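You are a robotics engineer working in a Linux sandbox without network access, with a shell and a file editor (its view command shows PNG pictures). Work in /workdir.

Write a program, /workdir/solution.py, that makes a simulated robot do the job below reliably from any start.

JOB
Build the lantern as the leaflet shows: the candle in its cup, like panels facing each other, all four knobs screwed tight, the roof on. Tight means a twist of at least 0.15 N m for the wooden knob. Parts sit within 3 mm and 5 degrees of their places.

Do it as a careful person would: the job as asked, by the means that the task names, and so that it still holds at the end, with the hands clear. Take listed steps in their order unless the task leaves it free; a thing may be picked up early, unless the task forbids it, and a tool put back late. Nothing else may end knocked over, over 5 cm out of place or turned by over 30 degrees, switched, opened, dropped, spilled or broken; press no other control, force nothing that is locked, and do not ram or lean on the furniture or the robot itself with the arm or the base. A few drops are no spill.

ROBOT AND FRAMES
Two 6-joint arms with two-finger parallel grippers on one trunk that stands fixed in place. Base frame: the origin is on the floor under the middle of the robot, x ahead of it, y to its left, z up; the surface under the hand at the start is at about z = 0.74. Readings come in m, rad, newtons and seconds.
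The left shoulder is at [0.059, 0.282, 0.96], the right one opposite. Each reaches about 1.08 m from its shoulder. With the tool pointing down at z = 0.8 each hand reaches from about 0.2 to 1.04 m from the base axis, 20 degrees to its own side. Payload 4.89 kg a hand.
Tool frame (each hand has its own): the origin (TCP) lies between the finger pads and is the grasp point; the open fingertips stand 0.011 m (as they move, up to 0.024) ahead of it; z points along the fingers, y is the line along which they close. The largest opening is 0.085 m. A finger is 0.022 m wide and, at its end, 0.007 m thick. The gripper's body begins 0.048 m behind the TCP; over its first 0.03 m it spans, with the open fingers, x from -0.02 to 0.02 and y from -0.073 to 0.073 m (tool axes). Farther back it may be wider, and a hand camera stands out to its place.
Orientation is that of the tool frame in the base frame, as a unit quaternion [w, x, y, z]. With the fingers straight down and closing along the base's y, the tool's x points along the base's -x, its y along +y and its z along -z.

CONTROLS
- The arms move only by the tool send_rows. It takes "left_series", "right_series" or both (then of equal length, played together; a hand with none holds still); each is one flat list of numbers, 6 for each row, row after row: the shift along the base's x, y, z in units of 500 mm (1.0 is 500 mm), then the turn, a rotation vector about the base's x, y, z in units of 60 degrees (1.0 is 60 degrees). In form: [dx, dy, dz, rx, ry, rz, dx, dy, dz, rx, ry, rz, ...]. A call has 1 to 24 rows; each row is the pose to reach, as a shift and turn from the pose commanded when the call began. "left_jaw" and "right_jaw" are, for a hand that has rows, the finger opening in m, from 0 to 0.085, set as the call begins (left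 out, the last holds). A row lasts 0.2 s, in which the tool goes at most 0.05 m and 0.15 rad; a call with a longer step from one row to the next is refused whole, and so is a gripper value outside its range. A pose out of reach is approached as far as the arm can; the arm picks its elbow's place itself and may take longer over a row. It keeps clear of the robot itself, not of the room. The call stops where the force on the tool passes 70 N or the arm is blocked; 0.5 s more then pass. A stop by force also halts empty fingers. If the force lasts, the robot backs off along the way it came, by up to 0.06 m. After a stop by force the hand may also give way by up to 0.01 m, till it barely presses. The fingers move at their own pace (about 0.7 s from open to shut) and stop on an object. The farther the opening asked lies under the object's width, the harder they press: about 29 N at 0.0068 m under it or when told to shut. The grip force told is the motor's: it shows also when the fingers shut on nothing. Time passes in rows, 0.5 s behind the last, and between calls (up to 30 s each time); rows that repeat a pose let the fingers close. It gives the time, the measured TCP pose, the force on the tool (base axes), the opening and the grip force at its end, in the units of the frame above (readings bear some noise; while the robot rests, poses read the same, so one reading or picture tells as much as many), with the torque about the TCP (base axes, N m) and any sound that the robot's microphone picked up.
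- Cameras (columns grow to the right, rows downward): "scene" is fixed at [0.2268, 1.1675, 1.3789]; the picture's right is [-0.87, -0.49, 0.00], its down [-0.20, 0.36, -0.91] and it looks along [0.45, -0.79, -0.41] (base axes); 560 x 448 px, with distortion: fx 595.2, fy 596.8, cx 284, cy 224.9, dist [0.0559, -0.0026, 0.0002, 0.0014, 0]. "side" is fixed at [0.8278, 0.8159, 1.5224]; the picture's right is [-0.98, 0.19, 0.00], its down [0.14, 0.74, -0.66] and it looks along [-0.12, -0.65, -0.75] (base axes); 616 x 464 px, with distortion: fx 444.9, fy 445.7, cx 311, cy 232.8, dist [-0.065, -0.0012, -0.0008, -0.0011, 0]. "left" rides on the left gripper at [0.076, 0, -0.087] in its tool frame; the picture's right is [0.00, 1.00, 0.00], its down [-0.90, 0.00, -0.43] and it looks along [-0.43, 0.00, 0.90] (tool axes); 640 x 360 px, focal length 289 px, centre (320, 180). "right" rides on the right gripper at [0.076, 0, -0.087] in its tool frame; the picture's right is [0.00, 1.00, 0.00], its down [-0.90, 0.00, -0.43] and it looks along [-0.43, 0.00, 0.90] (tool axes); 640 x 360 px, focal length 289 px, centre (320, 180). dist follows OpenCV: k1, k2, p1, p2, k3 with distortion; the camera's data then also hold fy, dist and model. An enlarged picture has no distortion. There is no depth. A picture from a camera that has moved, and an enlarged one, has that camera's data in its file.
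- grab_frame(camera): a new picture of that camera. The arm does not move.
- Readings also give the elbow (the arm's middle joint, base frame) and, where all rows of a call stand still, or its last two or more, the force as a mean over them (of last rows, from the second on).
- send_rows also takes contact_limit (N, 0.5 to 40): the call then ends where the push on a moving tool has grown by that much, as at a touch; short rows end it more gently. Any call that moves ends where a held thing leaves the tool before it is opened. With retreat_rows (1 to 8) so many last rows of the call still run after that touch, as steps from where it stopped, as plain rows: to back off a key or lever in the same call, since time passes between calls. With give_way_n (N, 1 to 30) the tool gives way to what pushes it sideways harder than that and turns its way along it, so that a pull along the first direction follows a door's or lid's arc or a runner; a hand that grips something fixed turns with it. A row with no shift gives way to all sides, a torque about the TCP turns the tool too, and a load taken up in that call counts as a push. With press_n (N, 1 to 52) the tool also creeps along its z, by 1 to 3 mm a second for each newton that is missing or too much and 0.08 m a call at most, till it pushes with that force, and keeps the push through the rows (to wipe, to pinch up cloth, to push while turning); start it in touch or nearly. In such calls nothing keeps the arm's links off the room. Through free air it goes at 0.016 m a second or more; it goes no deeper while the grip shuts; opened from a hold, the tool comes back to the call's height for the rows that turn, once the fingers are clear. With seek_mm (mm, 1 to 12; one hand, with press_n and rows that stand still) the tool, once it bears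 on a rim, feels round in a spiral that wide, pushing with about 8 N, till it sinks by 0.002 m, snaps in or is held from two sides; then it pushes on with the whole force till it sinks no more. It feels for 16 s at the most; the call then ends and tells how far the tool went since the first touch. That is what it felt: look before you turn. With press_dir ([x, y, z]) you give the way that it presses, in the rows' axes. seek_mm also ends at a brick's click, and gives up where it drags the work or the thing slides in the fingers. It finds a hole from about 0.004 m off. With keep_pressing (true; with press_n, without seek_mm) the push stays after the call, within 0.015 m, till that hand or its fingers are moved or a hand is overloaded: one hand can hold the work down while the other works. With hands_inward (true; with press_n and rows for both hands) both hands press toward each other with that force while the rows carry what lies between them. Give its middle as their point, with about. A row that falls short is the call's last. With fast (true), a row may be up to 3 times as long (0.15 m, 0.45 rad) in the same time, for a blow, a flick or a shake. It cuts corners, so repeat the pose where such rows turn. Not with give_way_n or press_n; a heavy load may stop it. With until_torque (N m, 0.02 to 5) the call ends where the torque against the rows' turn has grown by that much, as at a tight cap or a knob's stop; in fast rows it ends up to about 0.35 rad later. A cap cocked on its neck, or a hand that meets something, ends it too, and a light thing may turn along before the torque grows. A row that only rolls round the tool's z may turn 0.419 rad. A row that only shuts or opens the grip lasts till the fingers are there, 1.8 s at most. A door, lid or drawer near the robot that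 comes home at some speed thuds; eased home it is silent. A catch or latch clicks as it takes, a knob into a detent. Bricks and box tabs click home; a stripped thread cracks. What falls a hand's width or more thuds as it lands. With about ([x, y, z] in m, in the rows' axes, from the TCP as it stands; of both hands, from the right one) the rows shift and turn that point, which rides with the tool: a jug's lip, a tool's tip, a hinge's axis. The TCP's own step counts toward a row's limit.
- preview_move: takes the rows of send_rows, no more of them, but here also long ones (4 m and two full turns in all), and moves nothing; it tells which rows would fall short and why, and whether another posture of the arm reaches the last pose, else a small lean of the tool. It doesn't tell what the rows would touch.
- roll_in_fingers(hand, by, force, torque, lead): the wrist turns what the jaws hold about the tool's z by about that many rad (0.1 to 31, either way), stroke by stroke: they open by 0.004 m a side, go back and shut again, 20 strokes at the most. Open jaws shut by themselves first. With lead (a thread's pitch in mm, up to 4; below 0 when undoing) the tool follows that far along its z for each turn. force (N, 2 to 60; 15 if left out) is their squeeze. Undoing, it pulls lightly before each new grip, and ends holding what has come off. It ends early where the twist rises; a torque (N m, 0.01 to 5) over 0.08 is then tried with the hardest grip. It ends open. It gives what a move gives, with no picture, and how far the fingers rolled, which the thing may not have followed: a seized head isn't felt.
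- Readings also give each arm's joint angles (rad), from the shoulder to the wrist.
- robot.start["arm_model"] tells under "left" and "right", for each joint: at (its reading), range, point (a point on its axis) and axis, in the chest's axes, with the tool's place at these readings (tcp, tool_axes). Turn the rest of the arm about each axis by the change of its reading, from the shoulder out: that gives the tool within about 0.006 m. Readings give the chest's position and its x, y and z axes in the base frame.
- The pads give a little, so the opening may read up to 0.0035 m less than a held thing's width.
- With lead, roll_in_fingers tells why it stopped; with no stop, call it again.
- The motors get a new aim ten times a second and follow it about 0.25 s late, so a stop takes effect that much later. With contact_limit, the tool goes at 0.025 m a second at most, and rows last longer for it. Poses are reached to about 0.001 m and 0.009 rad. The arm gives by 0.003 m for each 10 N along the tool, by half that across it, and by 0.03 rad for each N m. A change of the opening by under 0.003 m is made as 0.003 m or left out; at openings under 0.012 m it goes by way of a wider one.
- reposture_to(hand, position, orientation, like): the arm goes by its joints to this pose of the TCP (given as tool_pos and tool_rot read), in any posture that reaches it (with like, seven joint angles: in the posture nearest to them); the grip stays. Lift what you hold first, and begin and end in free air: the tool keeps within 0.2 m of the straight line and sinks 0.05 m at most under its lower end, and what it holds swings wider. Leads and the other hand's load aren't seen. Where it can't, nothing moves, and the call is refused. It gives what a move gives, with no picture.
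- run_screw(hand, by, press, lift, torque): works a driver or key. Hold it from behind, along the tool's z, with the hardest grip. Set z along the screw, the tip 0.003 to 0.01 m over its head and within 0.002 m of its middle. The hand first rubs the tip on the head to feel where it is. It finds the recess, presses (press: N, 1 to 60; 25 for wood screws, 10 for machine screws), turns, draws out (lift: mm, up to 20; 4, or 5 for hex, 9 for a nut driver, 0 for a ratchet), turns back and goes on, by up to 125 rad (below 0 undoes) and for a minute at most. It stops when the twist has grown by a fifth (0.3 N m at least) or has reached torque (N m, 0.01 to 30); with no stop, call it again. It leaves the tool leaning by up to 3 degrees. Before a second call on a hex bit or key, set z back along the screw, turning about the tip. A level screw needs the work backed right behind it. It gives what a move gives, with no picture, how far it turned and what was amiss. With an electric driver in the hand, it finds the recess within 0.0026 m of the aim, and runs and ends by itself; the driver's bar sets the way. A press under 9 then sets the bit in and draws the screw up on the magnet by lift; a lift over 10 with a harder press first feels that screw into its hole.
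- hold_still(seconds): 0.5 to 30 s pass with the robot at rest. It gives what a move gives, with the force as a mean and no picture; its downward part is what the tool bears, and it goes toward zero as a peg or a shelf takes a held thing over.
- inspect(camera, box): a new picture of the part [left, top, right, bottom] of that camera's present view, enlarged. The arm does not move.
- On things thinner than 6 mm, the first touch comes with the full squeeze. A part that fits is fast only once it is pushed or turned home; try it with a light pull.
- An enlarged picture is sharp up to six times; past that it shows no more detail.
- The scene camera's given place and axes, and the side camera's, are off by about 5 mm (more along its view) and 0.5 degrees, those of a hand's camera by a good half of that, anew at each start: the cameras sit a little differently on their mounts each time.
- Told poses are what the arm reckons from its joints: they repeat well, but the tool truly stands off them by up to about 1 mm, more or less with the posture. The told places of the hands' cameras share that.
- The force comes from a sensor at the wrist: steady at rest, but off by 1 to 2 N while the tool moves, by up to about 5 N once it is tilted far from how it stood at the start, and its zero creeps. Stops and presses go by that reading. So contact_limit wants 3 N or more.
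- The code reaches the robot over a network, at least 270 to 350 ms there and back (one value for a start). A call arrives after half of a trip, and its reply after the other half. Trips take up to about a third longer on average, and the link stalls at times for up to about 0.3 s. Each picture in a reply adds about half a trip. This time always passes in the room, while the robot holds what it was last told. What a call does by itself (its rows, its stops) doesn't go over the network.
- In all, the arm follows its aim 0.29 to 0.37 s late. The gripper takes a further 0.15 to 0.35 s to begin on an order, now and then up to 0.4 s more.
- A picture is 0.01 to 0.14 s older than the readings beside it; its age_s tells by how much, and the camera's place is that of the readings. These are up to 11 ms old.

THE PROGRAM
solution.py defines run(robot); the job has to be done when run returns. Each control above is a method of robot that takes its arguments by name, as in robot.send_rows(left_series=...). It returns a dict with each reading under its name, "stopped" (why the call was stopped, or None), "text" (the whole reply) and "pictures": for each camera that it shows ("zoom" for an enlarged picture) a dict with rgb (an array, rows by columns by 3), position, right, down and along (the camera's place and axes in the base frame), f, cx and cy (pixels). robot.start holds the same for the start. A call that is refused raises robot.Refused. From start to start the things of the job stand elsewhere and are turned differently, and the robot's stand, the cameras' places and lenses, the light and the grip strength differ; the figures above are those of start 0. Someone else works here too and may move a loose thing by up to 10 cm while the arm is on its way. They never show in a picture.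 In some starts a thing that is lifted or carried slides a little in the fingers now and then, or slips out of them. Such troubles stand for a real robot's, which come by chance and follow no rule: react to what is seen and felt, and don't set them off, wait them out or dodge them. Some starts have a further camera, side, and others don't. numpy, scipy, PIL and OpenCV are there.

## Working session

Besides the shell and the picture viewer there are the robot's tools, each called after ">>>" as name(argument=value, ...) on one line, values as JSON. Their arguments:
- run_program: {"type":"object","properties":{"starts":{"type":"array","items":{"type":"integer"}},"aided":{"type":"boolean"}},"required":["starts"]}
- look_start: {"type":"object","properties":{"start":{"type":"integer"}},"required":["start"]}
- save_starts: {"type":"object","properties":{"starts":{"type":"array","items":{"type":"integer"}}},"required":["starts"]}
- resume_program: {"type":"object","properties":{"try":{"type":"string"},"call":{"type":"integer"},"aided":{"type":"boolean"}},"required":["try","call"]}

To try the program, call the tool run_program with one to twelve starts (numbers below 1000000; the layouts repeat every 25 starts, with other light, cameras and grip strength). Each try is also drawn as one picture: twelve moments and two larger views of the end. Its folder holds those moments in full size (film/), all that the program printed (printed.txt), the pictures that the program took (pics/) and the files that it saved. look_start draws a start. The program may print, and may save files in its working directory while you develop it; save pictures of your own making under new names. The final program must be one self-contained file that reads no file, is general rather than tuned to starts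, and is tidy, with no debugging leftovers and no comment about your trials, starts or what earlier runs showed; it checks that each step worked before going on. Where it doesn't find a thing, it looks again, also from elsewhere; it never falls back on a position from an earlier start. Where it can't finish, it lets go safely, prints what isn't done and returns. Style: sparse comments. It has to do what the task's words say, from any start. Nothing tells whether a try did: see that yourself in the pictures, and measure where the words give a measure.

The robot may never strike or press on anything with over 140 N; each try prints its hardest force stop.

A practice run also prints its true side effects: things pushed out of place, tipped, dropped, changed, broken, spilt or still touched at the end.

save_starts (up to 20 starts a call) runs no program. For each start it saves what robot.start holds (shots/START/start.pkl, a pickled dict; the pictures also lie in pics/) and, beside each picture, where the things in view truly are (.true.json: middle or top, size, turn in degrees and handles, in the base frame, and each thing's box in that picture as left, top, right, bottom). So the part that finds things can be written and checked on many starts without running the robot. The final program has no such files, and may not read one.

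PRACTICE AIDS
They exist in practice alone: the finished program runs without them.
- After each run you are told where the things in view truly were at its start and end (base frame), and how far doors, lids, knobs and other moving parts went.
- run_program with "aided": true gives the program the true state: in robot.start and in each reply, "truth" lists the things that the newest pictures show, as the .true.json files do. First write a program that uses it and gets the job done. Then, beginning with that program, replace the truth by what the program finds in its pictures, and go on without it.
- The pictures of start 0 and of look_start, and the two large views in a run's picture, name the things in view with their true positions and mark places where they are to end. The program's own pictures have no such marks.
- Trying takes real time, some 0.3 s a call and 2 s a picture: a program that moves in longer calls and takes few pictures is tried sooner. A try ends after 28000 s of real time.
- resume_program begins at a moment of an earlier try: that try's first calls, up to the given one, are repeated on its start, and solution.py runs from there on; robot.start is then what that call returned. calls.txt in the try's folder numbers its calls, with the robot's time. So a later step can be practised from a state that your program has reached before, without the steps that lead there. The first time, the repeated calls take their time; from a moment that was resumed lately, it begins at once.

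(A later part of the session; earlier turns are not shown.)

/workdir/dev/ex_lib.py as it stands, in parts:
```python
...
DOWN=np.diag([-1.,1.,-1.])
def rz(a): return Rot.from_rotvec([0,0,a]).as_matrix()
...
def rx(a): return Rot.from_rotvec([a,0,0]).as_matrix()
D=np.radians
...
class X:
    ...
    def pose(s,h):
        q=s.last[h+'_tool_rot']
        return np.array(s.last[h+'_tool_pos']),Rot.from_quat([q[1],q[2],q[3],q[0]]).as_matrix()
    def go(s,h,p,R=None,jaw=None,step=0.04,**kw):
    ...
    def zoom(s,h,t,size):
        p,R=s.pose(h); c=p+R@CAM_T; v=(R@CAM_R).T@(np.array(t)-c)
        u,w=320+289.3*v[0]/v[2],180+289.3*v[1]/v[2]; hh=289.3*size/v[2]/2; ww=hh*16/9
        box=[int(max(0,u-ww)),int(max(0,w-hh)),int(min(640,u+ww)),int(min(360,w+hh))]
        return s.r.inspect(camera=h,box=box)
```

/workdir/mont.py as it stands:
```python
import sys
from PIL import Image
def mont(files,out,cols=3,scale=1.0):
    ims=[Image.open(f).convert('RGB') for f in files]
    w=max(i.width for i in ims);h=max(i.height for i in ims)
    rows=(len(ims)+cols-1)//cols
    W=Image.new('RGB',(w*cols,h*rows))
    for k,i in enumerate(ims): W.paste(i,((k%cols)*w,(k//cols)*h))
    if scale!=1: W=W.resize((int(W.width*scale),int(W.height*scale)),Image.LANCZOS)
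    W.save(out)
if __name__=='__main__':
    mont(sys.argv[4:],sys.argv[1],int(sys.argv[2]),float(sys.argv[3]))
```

View /workdir/m1.png

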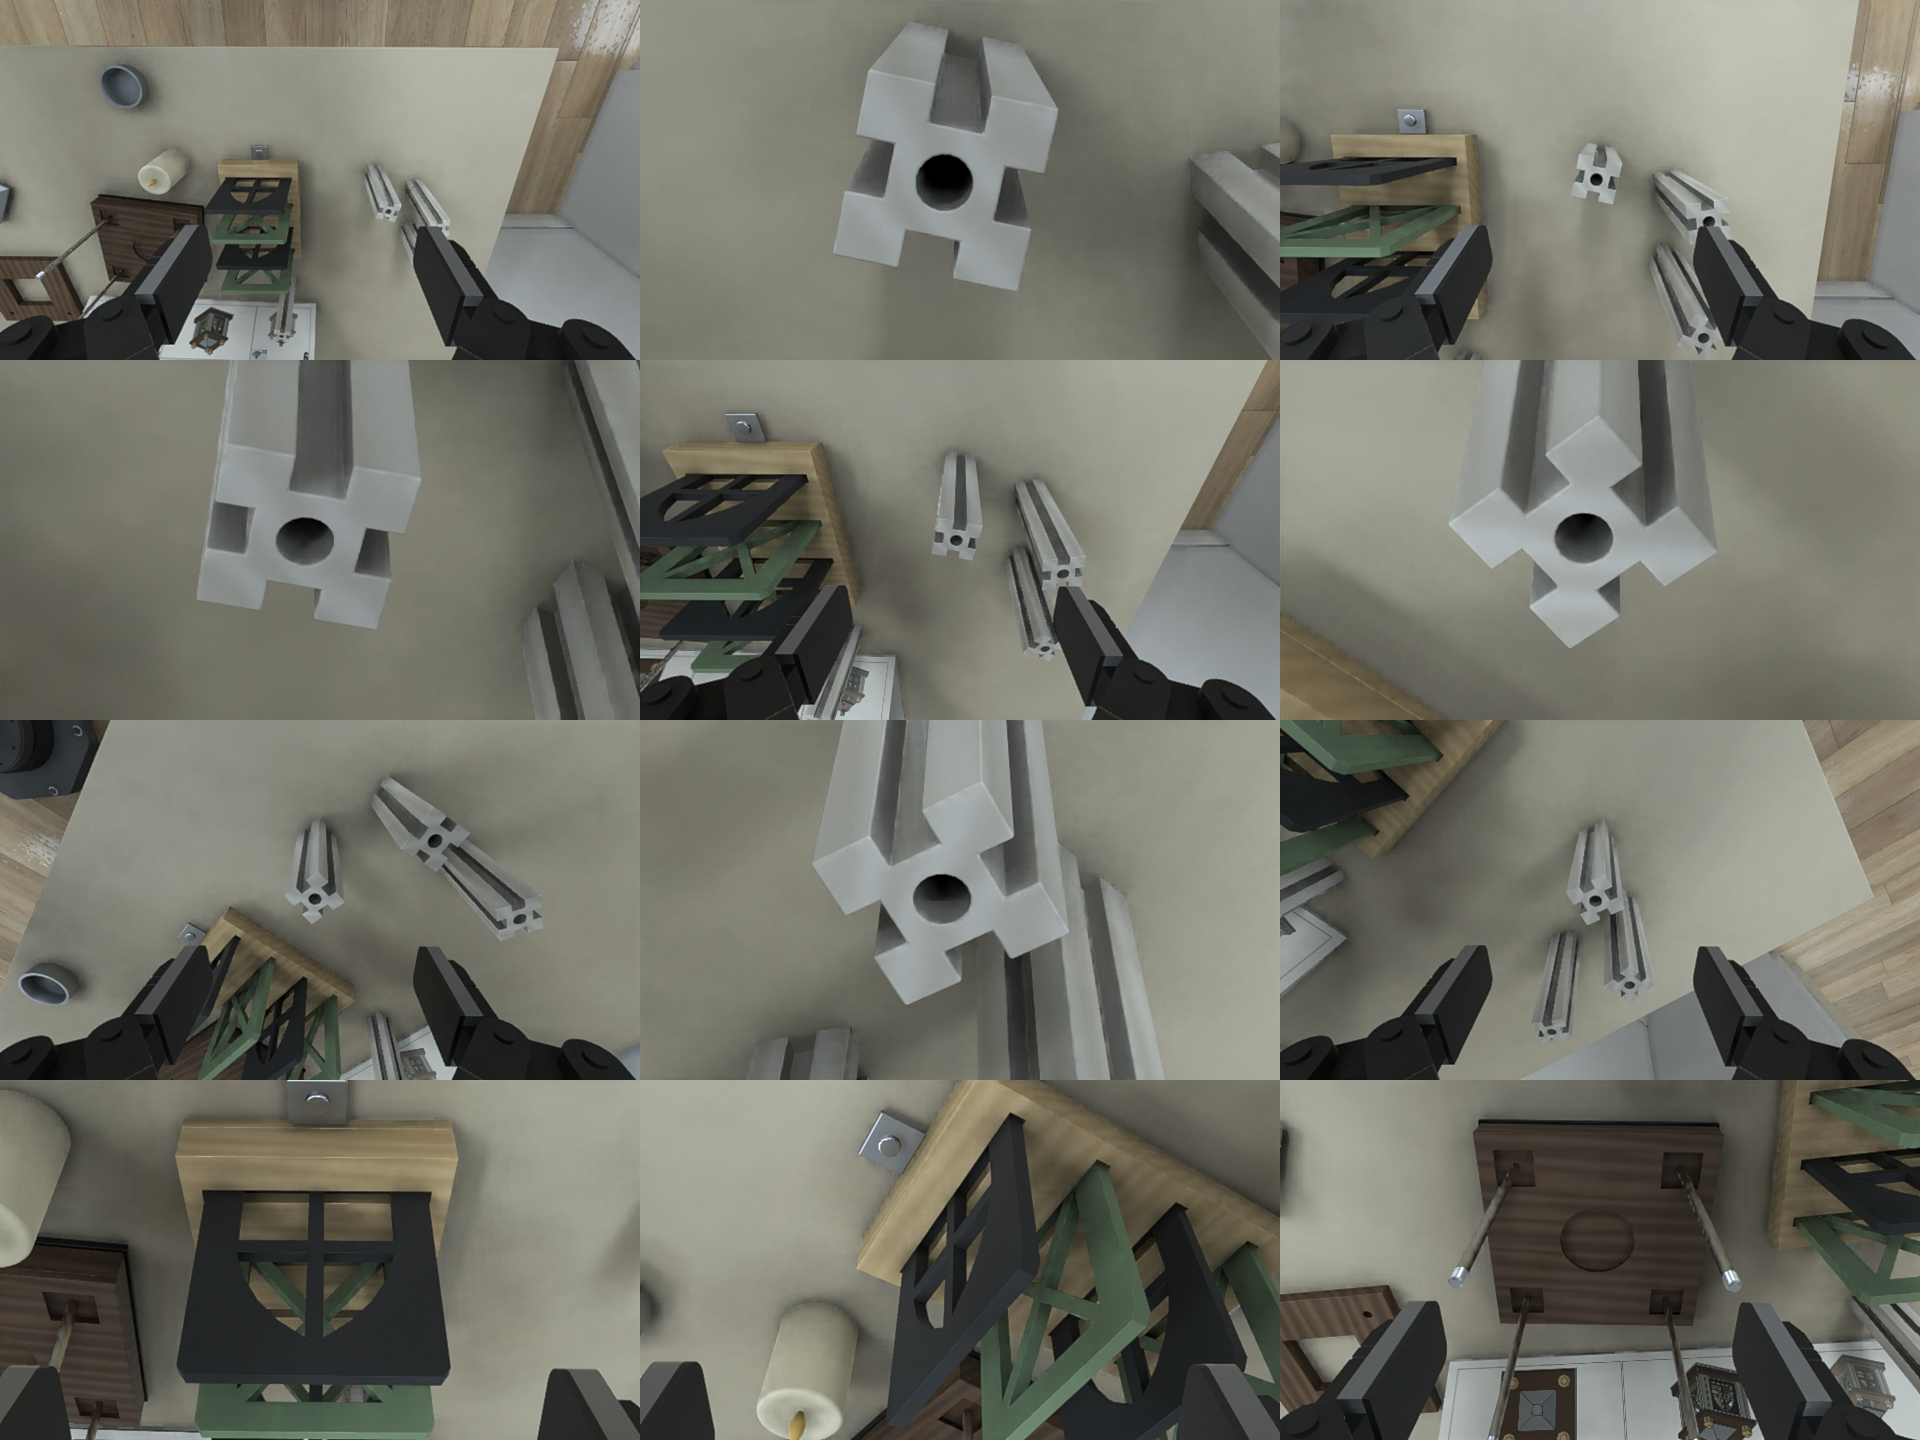

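View /workdir/m2.png

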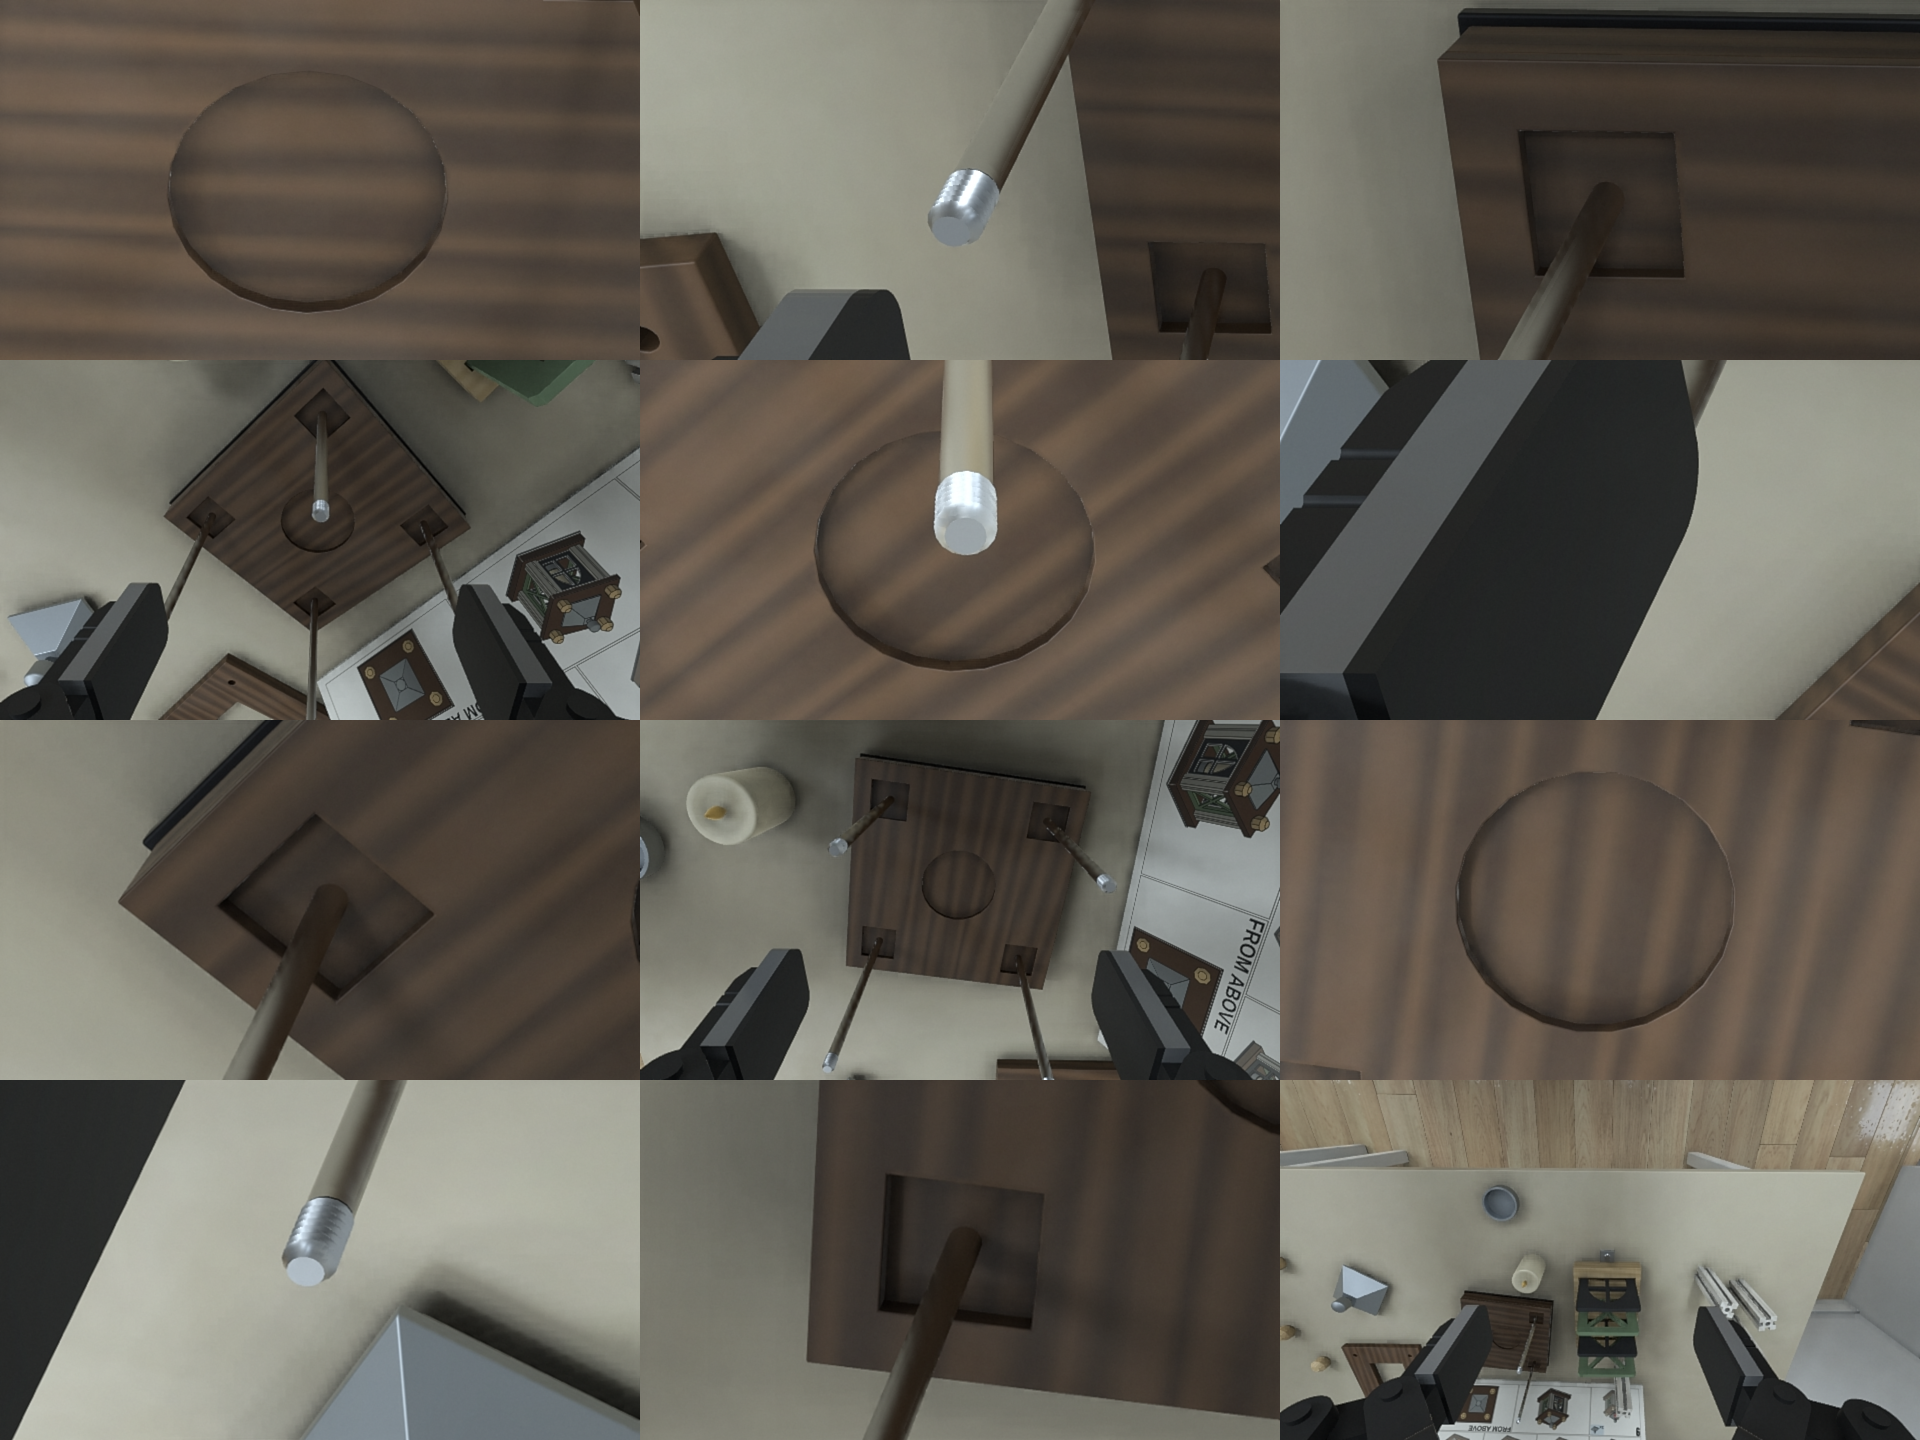

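View /workdir/m3.png

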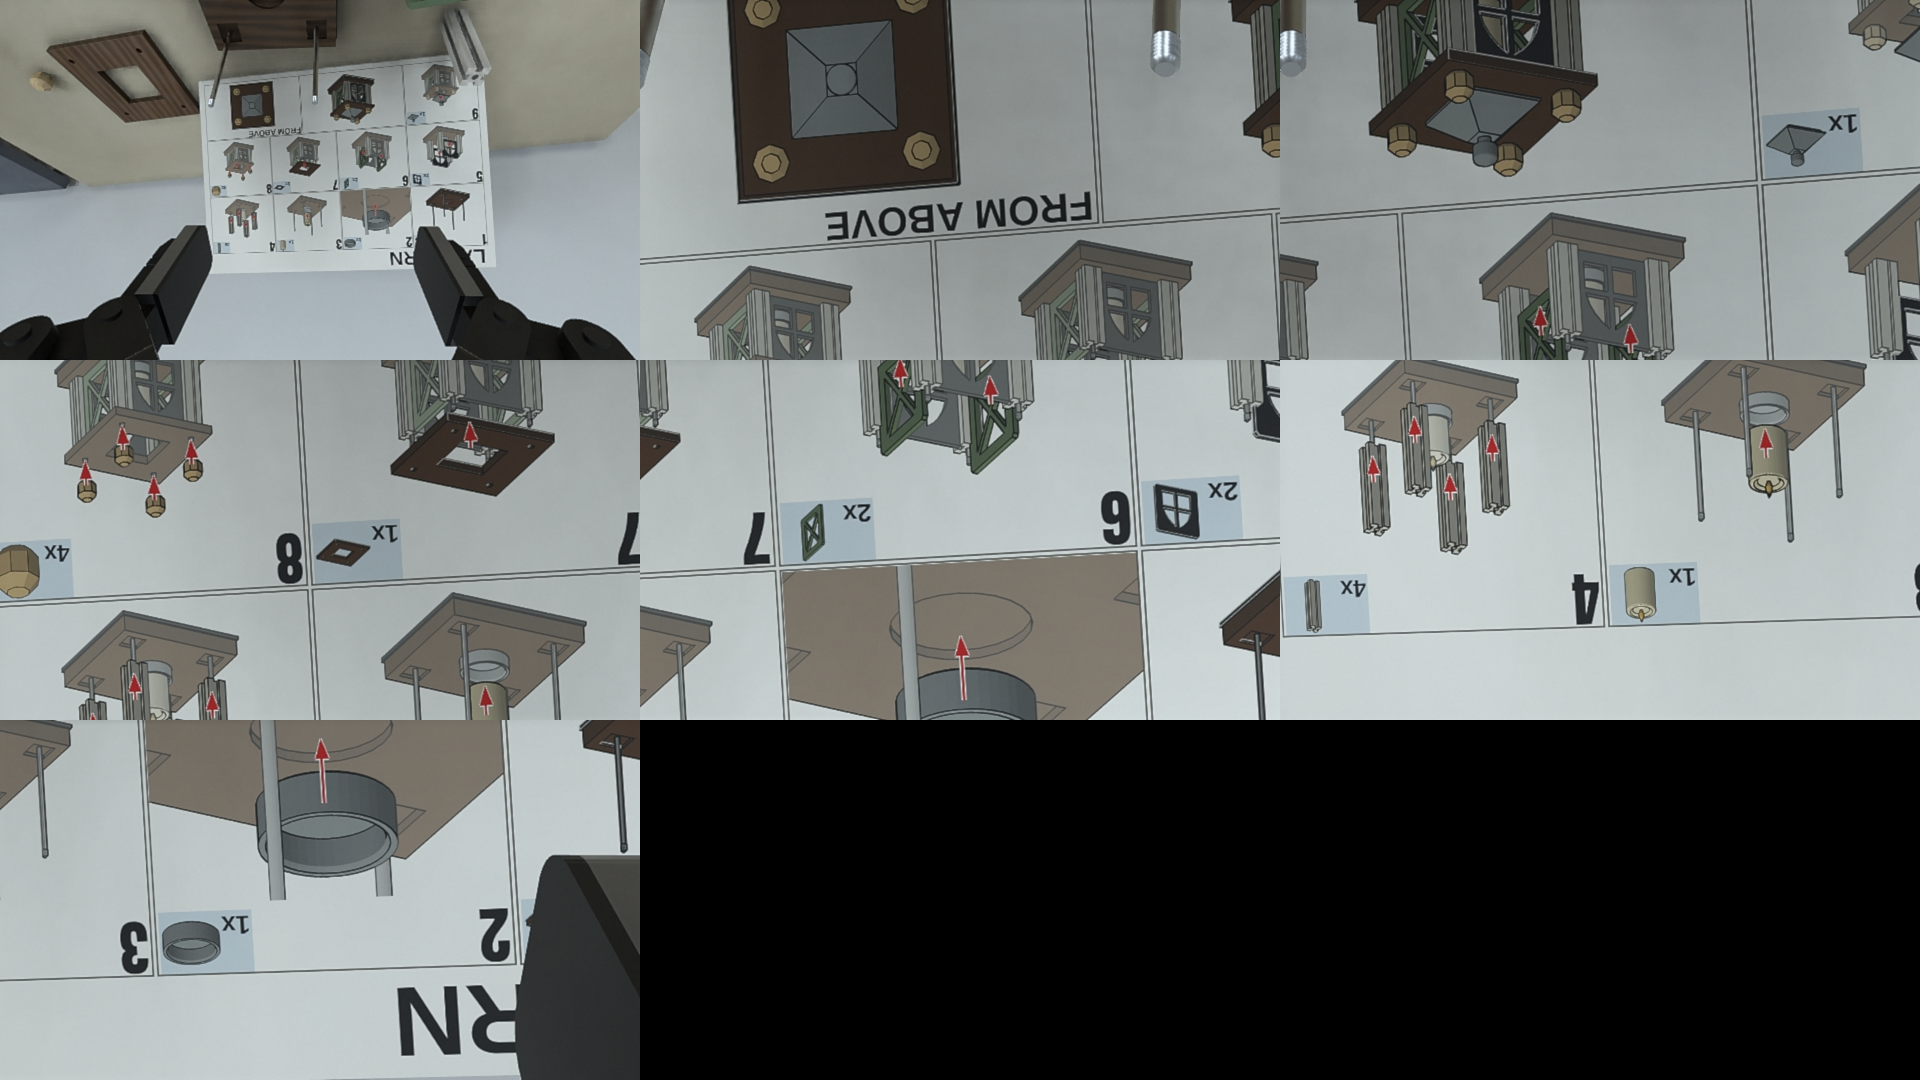

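View /workdir/m4.png

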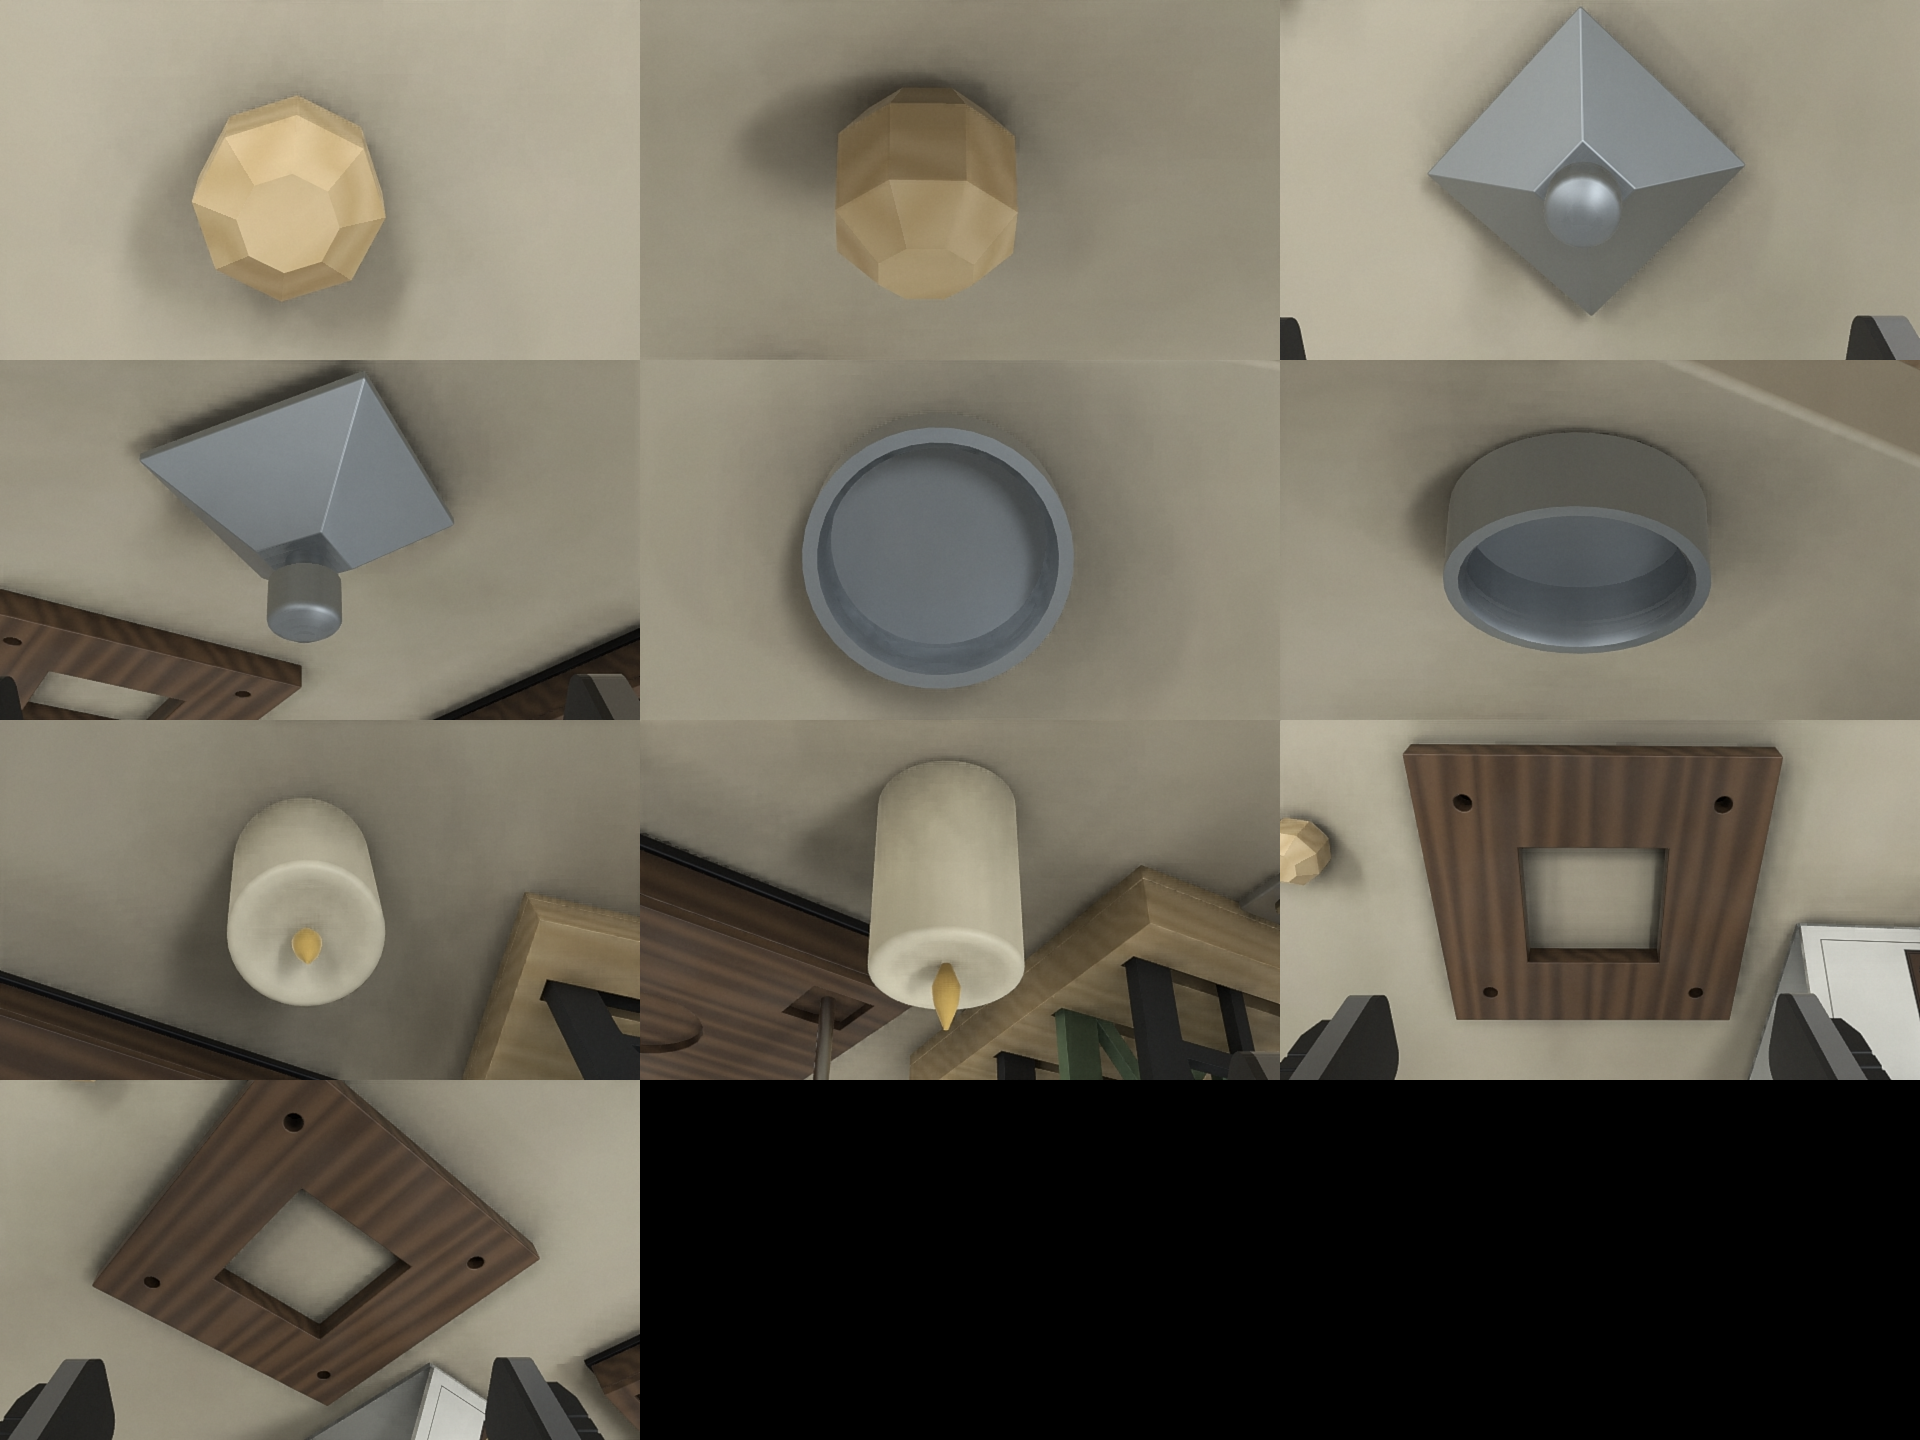

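```bash
cd /workdir && cat dev/ex_lib.py > solution.py; cat >> solution.py <<'E'
def run(robot):
    x=X(robot)
    def rep(tag,h='left'):
        x.last=robot.hold_still(seconds=0.6); l=x.last
        print(tag,l[h+'_tool_pos'],l[h+'_tool_rot'],'F',l[h+'_force'],'T',l[h+'_ft_torque'],'w',l[h+'_grip_width'],l[h+'_grasp_force'])
    # gripper portraits
    x.go('left',[0.6,0.25,1.0],DOWN)
    Rr=rx(D(64.52))@rz(D(90))@DOWN
    x.go('right',[0.6,-0.12,1.0],rz(D(90))@DOWN); x.go('right',[0.6,-0.12,1.1],Rr)
    print(x.last['text'])
    robot.grab_frame(camera='right')
    x.zoom('right',[0.6,0.25,1.06],0.2)
    for jaw in (0.085,0.05,0.025,0.0):
        x.go('left',[0.6,0.25,1.0],rz(D(90))@DOWN,jaw=jaw); rep('jaw')
        x.zoom('right',[0.6,0.25,1.06],0.2)
        robot.grab_frame(camera='left')
    x.go('left',[0.6,0.25,1.0],DOWN,jaw=0.0);x.zoom('right',[0.6,0.25,1.06],0.2)
    x.go('right',[0.5,-0.25,1.1],DOWN)
    rod=np.array([0.839,0.191,0])
    R=rz(D(38))@DOWN
    x.go('left',rod+[0,0,0.95],R,jaw=0.03); rep('above')
    x.go('left',rod+[0,0,0.868],R,step=0.02); rep('down')
    x.go('left',rod+[0,0,0.868],R,jaw=0.0); rep('shut')
    for z in (0.870,0.873,0.878,0.888):
        x.go('left',rod+[0,0,z],R); rep('lift')
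    robot.inspect(camera='scene',box=[190,170,350,298])
    x.go('left',rod+[0,0,0.869],R); rep('back')
    x.go('left',rod+[0,0,0.869],R,jaw=0.03); rep('open')
    x.go('left',rod+[0,0,0.92],R)
    R=rz(D(-52))@DOWN
    x.go('left',rod+[0,0,0.92],R)
    x.go('left',rod+[0,0,0.868],R,step=0.02); rep('down')
    x.go('left',rod+[0,0,0.868],R,jaw=0.0); rep('shut')
    for z in (0.870,0.873,0.878,0.888):
        x.go('left',rod+[0,0,z],R); rep('lift')
    robot.inspect(camera='scene',box=[190,170,350,298])
    x.go('left',rod+[0,0,0.869],R); rep('back')
    for k in range(1,6):
        x.go('left',rod+[-0.01*k,-0.02*k,0.869],R,step=0.005); rep('drag')
    robot.inspect(camera='scene',box=[190,170,350,298])
    x.go('left',x.pose('left')[0],R,jaw=0.03); rep('open')
    x.go('left',x.pose('left')[0]+[0,0,0.1],R)
E
```

```text
(no output)
```

>>> run_program(starts=[0])

```text
start 0: the program ran to its end; ended at 109 s after 74 calls; force stops 0; side effects: none; picture: runs/005_start0/film.png
truly, at the start (base frame, m): lantern base middle [0.887, 0.13, 0.815], turned -97.0 degrees; candle cup middle [0.637, 0.151, 0.749], turned 94.0 degrees; flameless candle middle [0.747, 0.188, 0.778], turned -22.0 degrees; corner post middle [0.761, 0.482, 0.795], turned -102.0 degrees; corner post middle [0.785, 0.545, 0.795], turned -81.0 degrees; corner post middle [0.978, 0.347, 0.795], turned -100.0 degrees; corner post middle [0.858, 0.547, 0.795], turned -116.0 degrees; arched panel middle [0.762, 0.315, 0.799], turned -90.0 degrees; crossed panel middle [0.804, 0.315, 0.799], turned -90.0 degrees; arched panel middle [0.846, 0.315, 0.799], turned -90.0 degrees; crossed panel middle [0.888, 0.315, 0.799], turned -90.0 degrees; top frame middle [0.998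, -0.127, 0.746], turned 180.0 degrees; lantern roof middle [0.797, -0.12, 0.771], turned 57.0 degrees; wooden knob middle [0.967, -0.256, 0.753], turned -32.0 degrees; wooden knob middle [0.888, -0.293, 0.753], turned 81.0 degrees; wooden knob middle [0.802, -0.31, 0.753], turned 140.0 degrees
truly, at the end (base frame, m): lantern base middle [0.86, 0.074, 0.815], turned -59.0 degrees; candle cup middle [0.637, 0.151, 0.749], turned 94.0 degrees; flameless candle middle [0.747, 0.188, 0.778], turned -22.0 degrees; corner post middle [0.761, 0.482, 0.795], turned -102.0 degrees; corner post middle [0.785, 0.545, 0.795], turned -81.0 degrees; corner post middle [0.978, 0.347, 0.795], turned -100.0 degrees; corner post middle [0.858, 0.547, 0.795], turned -116.0 degrees; arched panel middle [0.762, 0.315, 0.799], turned -90.0 degrees; crossed panel middle [0.804, 0.315, 0.799], turned -90.0 degrees; arched panel middle [0.846, 0.315, 0.799], turned -90.0 degrees; crossed panel middle [0.888, 0.315, 0.799], turned -90.0 degrees; top frame middle [0.998, -0.127, 0.746], turned 180.0 degrees; lantern roof middle [0.797, -0.12, 0.771], turned 57.0 degrees; wooden knob middle [0.967, -0.256, 0.753], turned -32.0 degrees; wooden knob middle [0.888, -0.293, 0.753], turned 81.0 degrees; wooden knob middle [0.802, -0.31, 0.753], turned 140.0 degrees
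ve [0.8392, 0.1914, 0.95] [-0.001, -0.325, 0.946, 0.0] F [-0.7, 0.0, 0.3] T [-0.01, -0.12, 0.01] w 0.0299 0.1
down [0.839, 0.1908, 0.8681] [-0.001, -0.325, 0.946, 0.0] F [-0.5, -0.3, -0.2] T [0.03, -0.08, -0.02] w 0.0299 0.0
shut [0.8397, 0.1901, 0.8684] [0.0, -0.325, 0.946, -0.002] F [1.2, -2.6, 0.0] T [0.04, -0.18, -0.02] w 0.0054 27.9
lift [0.8397, 0.1901, 0.8684] [0.0, -0.325, 0.946, -0.003] F [3.4, -5.2, -2.8] T [0.0, -0.23, -0.02] w 0.0054 28.1
lift [0.8376, 0.1922, 0.8713] [0.003, -0.329, 0.944, 0.005] F [0.9, -1.6, -9.4] T [0.11, 0.05, -0.02] w 0.0054 28.4
lift [0.839, 0.1913, 0.8763] [-0.006, -0.325, 0.946, 0.012] F [0.0, -0.2, -12.6] T [0.69, 0.53, 0.0] w 0.0054 27.8
lift [0.8386, 0.1913, 0.8919] [0.006, -0.324, 0.946, -0.014] F [-0.3, 0.1, -13.5] T [0.76, 0.56, -0.01] w 0.0061 28.5
back [0.8388, 0.1914, 0.8706] [0.002, -0.328, 0.945, -0.005] F [-1.5, 1.3, -9.0] T [0.58, 0.41, 0.0] w 0.0054 28.1
open [0.8396, 0.1905, 0.8681] [-0.003, -0.324, 0.946, 0.006] F [-0.6, -0.4, -0.8] T [0.07, -0.11, 0.0] w 0.0299 0.1
down [0.8394, 0.1904, 0.8686] [-0.001, 0.437, 0.9, 0.0] F [-0.4, 0.0, 0.4] T [0.0, -0.09, 0.01] w 0.0299 0.0
shut [0.8397, 0.1922, 0.868] [0.0, 0.44, 0.898, 0.004] F [2.8, 3.6, 0.2] T [0.03, -0.15, 0.04] w 0.0054 28.4
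lift [0.8381, 0.1914, 0.8683] [0.001, 0.439, 0.898, -0.001] F [1.6, 3.2, -2.1] T [0.02, -0.1, 0.02] w 0.0054 28.0
lift [0.8389, 0.1893, 0.8717] [0.0, 0.435, 0.9, -0.001] F [0.4, -0.5, -8.3] T [0.0, 0.01, -0.02] w 0.0054 27.3
lift [0.8397, 0.1907, 0.8779] [0.001, 0.439, 0.898, -0.002] F [1.1, -1.8, -10.0] T [-0.01, -0.05, 0.0] w 0.0054 28.0
lift [0.8387, 0.1913, 0.8908] [-0.003, 0.439, 0.898, 0.0] F [0.4, -0.7, -9.5] T [0.01, 0.0, -0.01] w 0.0054 27.7
back [0.8381, 0.1929, 0.8705] [-0.001, 0.439, 0.898, 0.0] F [-3.6, 3.9, -4.0] T [0.05, -0.01, -0.01] w 0.0054 27.9
drag [0.829, 0.171, 0.8694] [-0.002, 0.439, 0.898, 0.001] F [-4.7, 4.9, -3.1] T [0.08, 0.09, 0.03] w 0.0054 28.3
drag [0.8183, 0.1507, 0.8691] [0.002, 0.438, 0.899, 0.002] F [-5.9, 4.5, -2.2] T [0.07, 0.01, 0.02] w 0.0054 28.1
drag [0.8098, 0.13, 0.8692] [0.0, 0.438, 0.899, 0.0] F [-4.1, 3.5, -4.4] T [-0.01, 0.04, 0.02] w 0.0054 27.9
drag [0.8006, 0.1117, 0.8691] [0.002, 0.438, 0.899, 0.001] F [2.2, 3.9, -2.1] T [-0.03, -0.08, 0.0] w 0.0054 27.3
drag [0.7888, 0.0905, 0.8689] [0.002, 0.438, 0.899, -0.002] F [0.8, 3.2, -2.5] T [0.03, -0.14, -0.02] w 0.0054 28.1
open [0.7877, 0.09, 0.8665] [-0.002, 0.437, 0.9, 0.001] F [-0.5, -0.6, 0.4] T [0.07, -0.09, 0.01] w 0.0299 0.0
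```

```bash
cd /workdir; F=($(ls runs/005_start0/pics/*.png | grep -v 000_)); echo ${F[@]}|sed 's#runs/005_start0/pics/##g'; python3 mont.py m1.png 3 1 ${F[0]} ${F[1]} ${F[2]} ${F[4]} ${F[6]} ${F[8]} ${F[10]} ${F[7]} ${F[9]}; python3 mont.py m2.png 3 0.7 ${F[@]:11:3};  grep jaw runs/005_start0/printed.txt; cat ${F[1]%.png}.json ${F[2]%.png}.json
```

```text
005_right.png 006_zoom.png 010_zoom.png 011_left.png 015_zoom.png 016_left.png 019_zoom.png 020_left.png 024_zoom.png 025_left.png 028_zoom.png 048_zoom.png 072_zoom.png 088_zoom.png
jaw [0.6, 0.2499, 1.0002] [0.001, -0.707, 0.708, 0.001] F [-0.2, -0.1, -0.3] T [0.01, -0.03, 0.02] w 0.0853 0.1
jaw [0.6, 0.25, 1.0002] [-0.001, -0.707, 0.708, -0.004] F [-0.3, -0.1, -0.4] T [0.01, -0.04, 0.02] w 0.0503 0.0
jaw [0.6, 0.2499, 1.0002] [0.001, -0.706, 0.708, 0.001] F [0.0, 0.5, -0.2] T [-0.06, -0.01, 0.02] w 0.0252 0.0
jaw [0.6, 0.2499, 1.0002] [-0.001, 0.71, -0.705, -0.001] F [-0.2, 0.5, 0.1] T [-0.06, -0.05, 0.0] w 0.0 21.0
{"position": [0.5999, -0.2326, 1.0695], "right": [-1.0, 0.0009, -0.0027], "down": [-0.0027, 0.0014, 1.0], "along": [0.0009, 1.0, -0.0014], "f": 868.0, "cx": 321.5, "cy": 198.0, "age_s": 0.022}{"position": [0.5999, -0.2326, 1.0695], "right": [-1.0, 0.0009, -0.0027], "down": [-0.0027, 0.0016, 1.0], "along": [0.0009, 1.0, -0.0016], "f": 865.3, "cx": 320.0, "cy": 197.9, "age_s": 0.028}
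```

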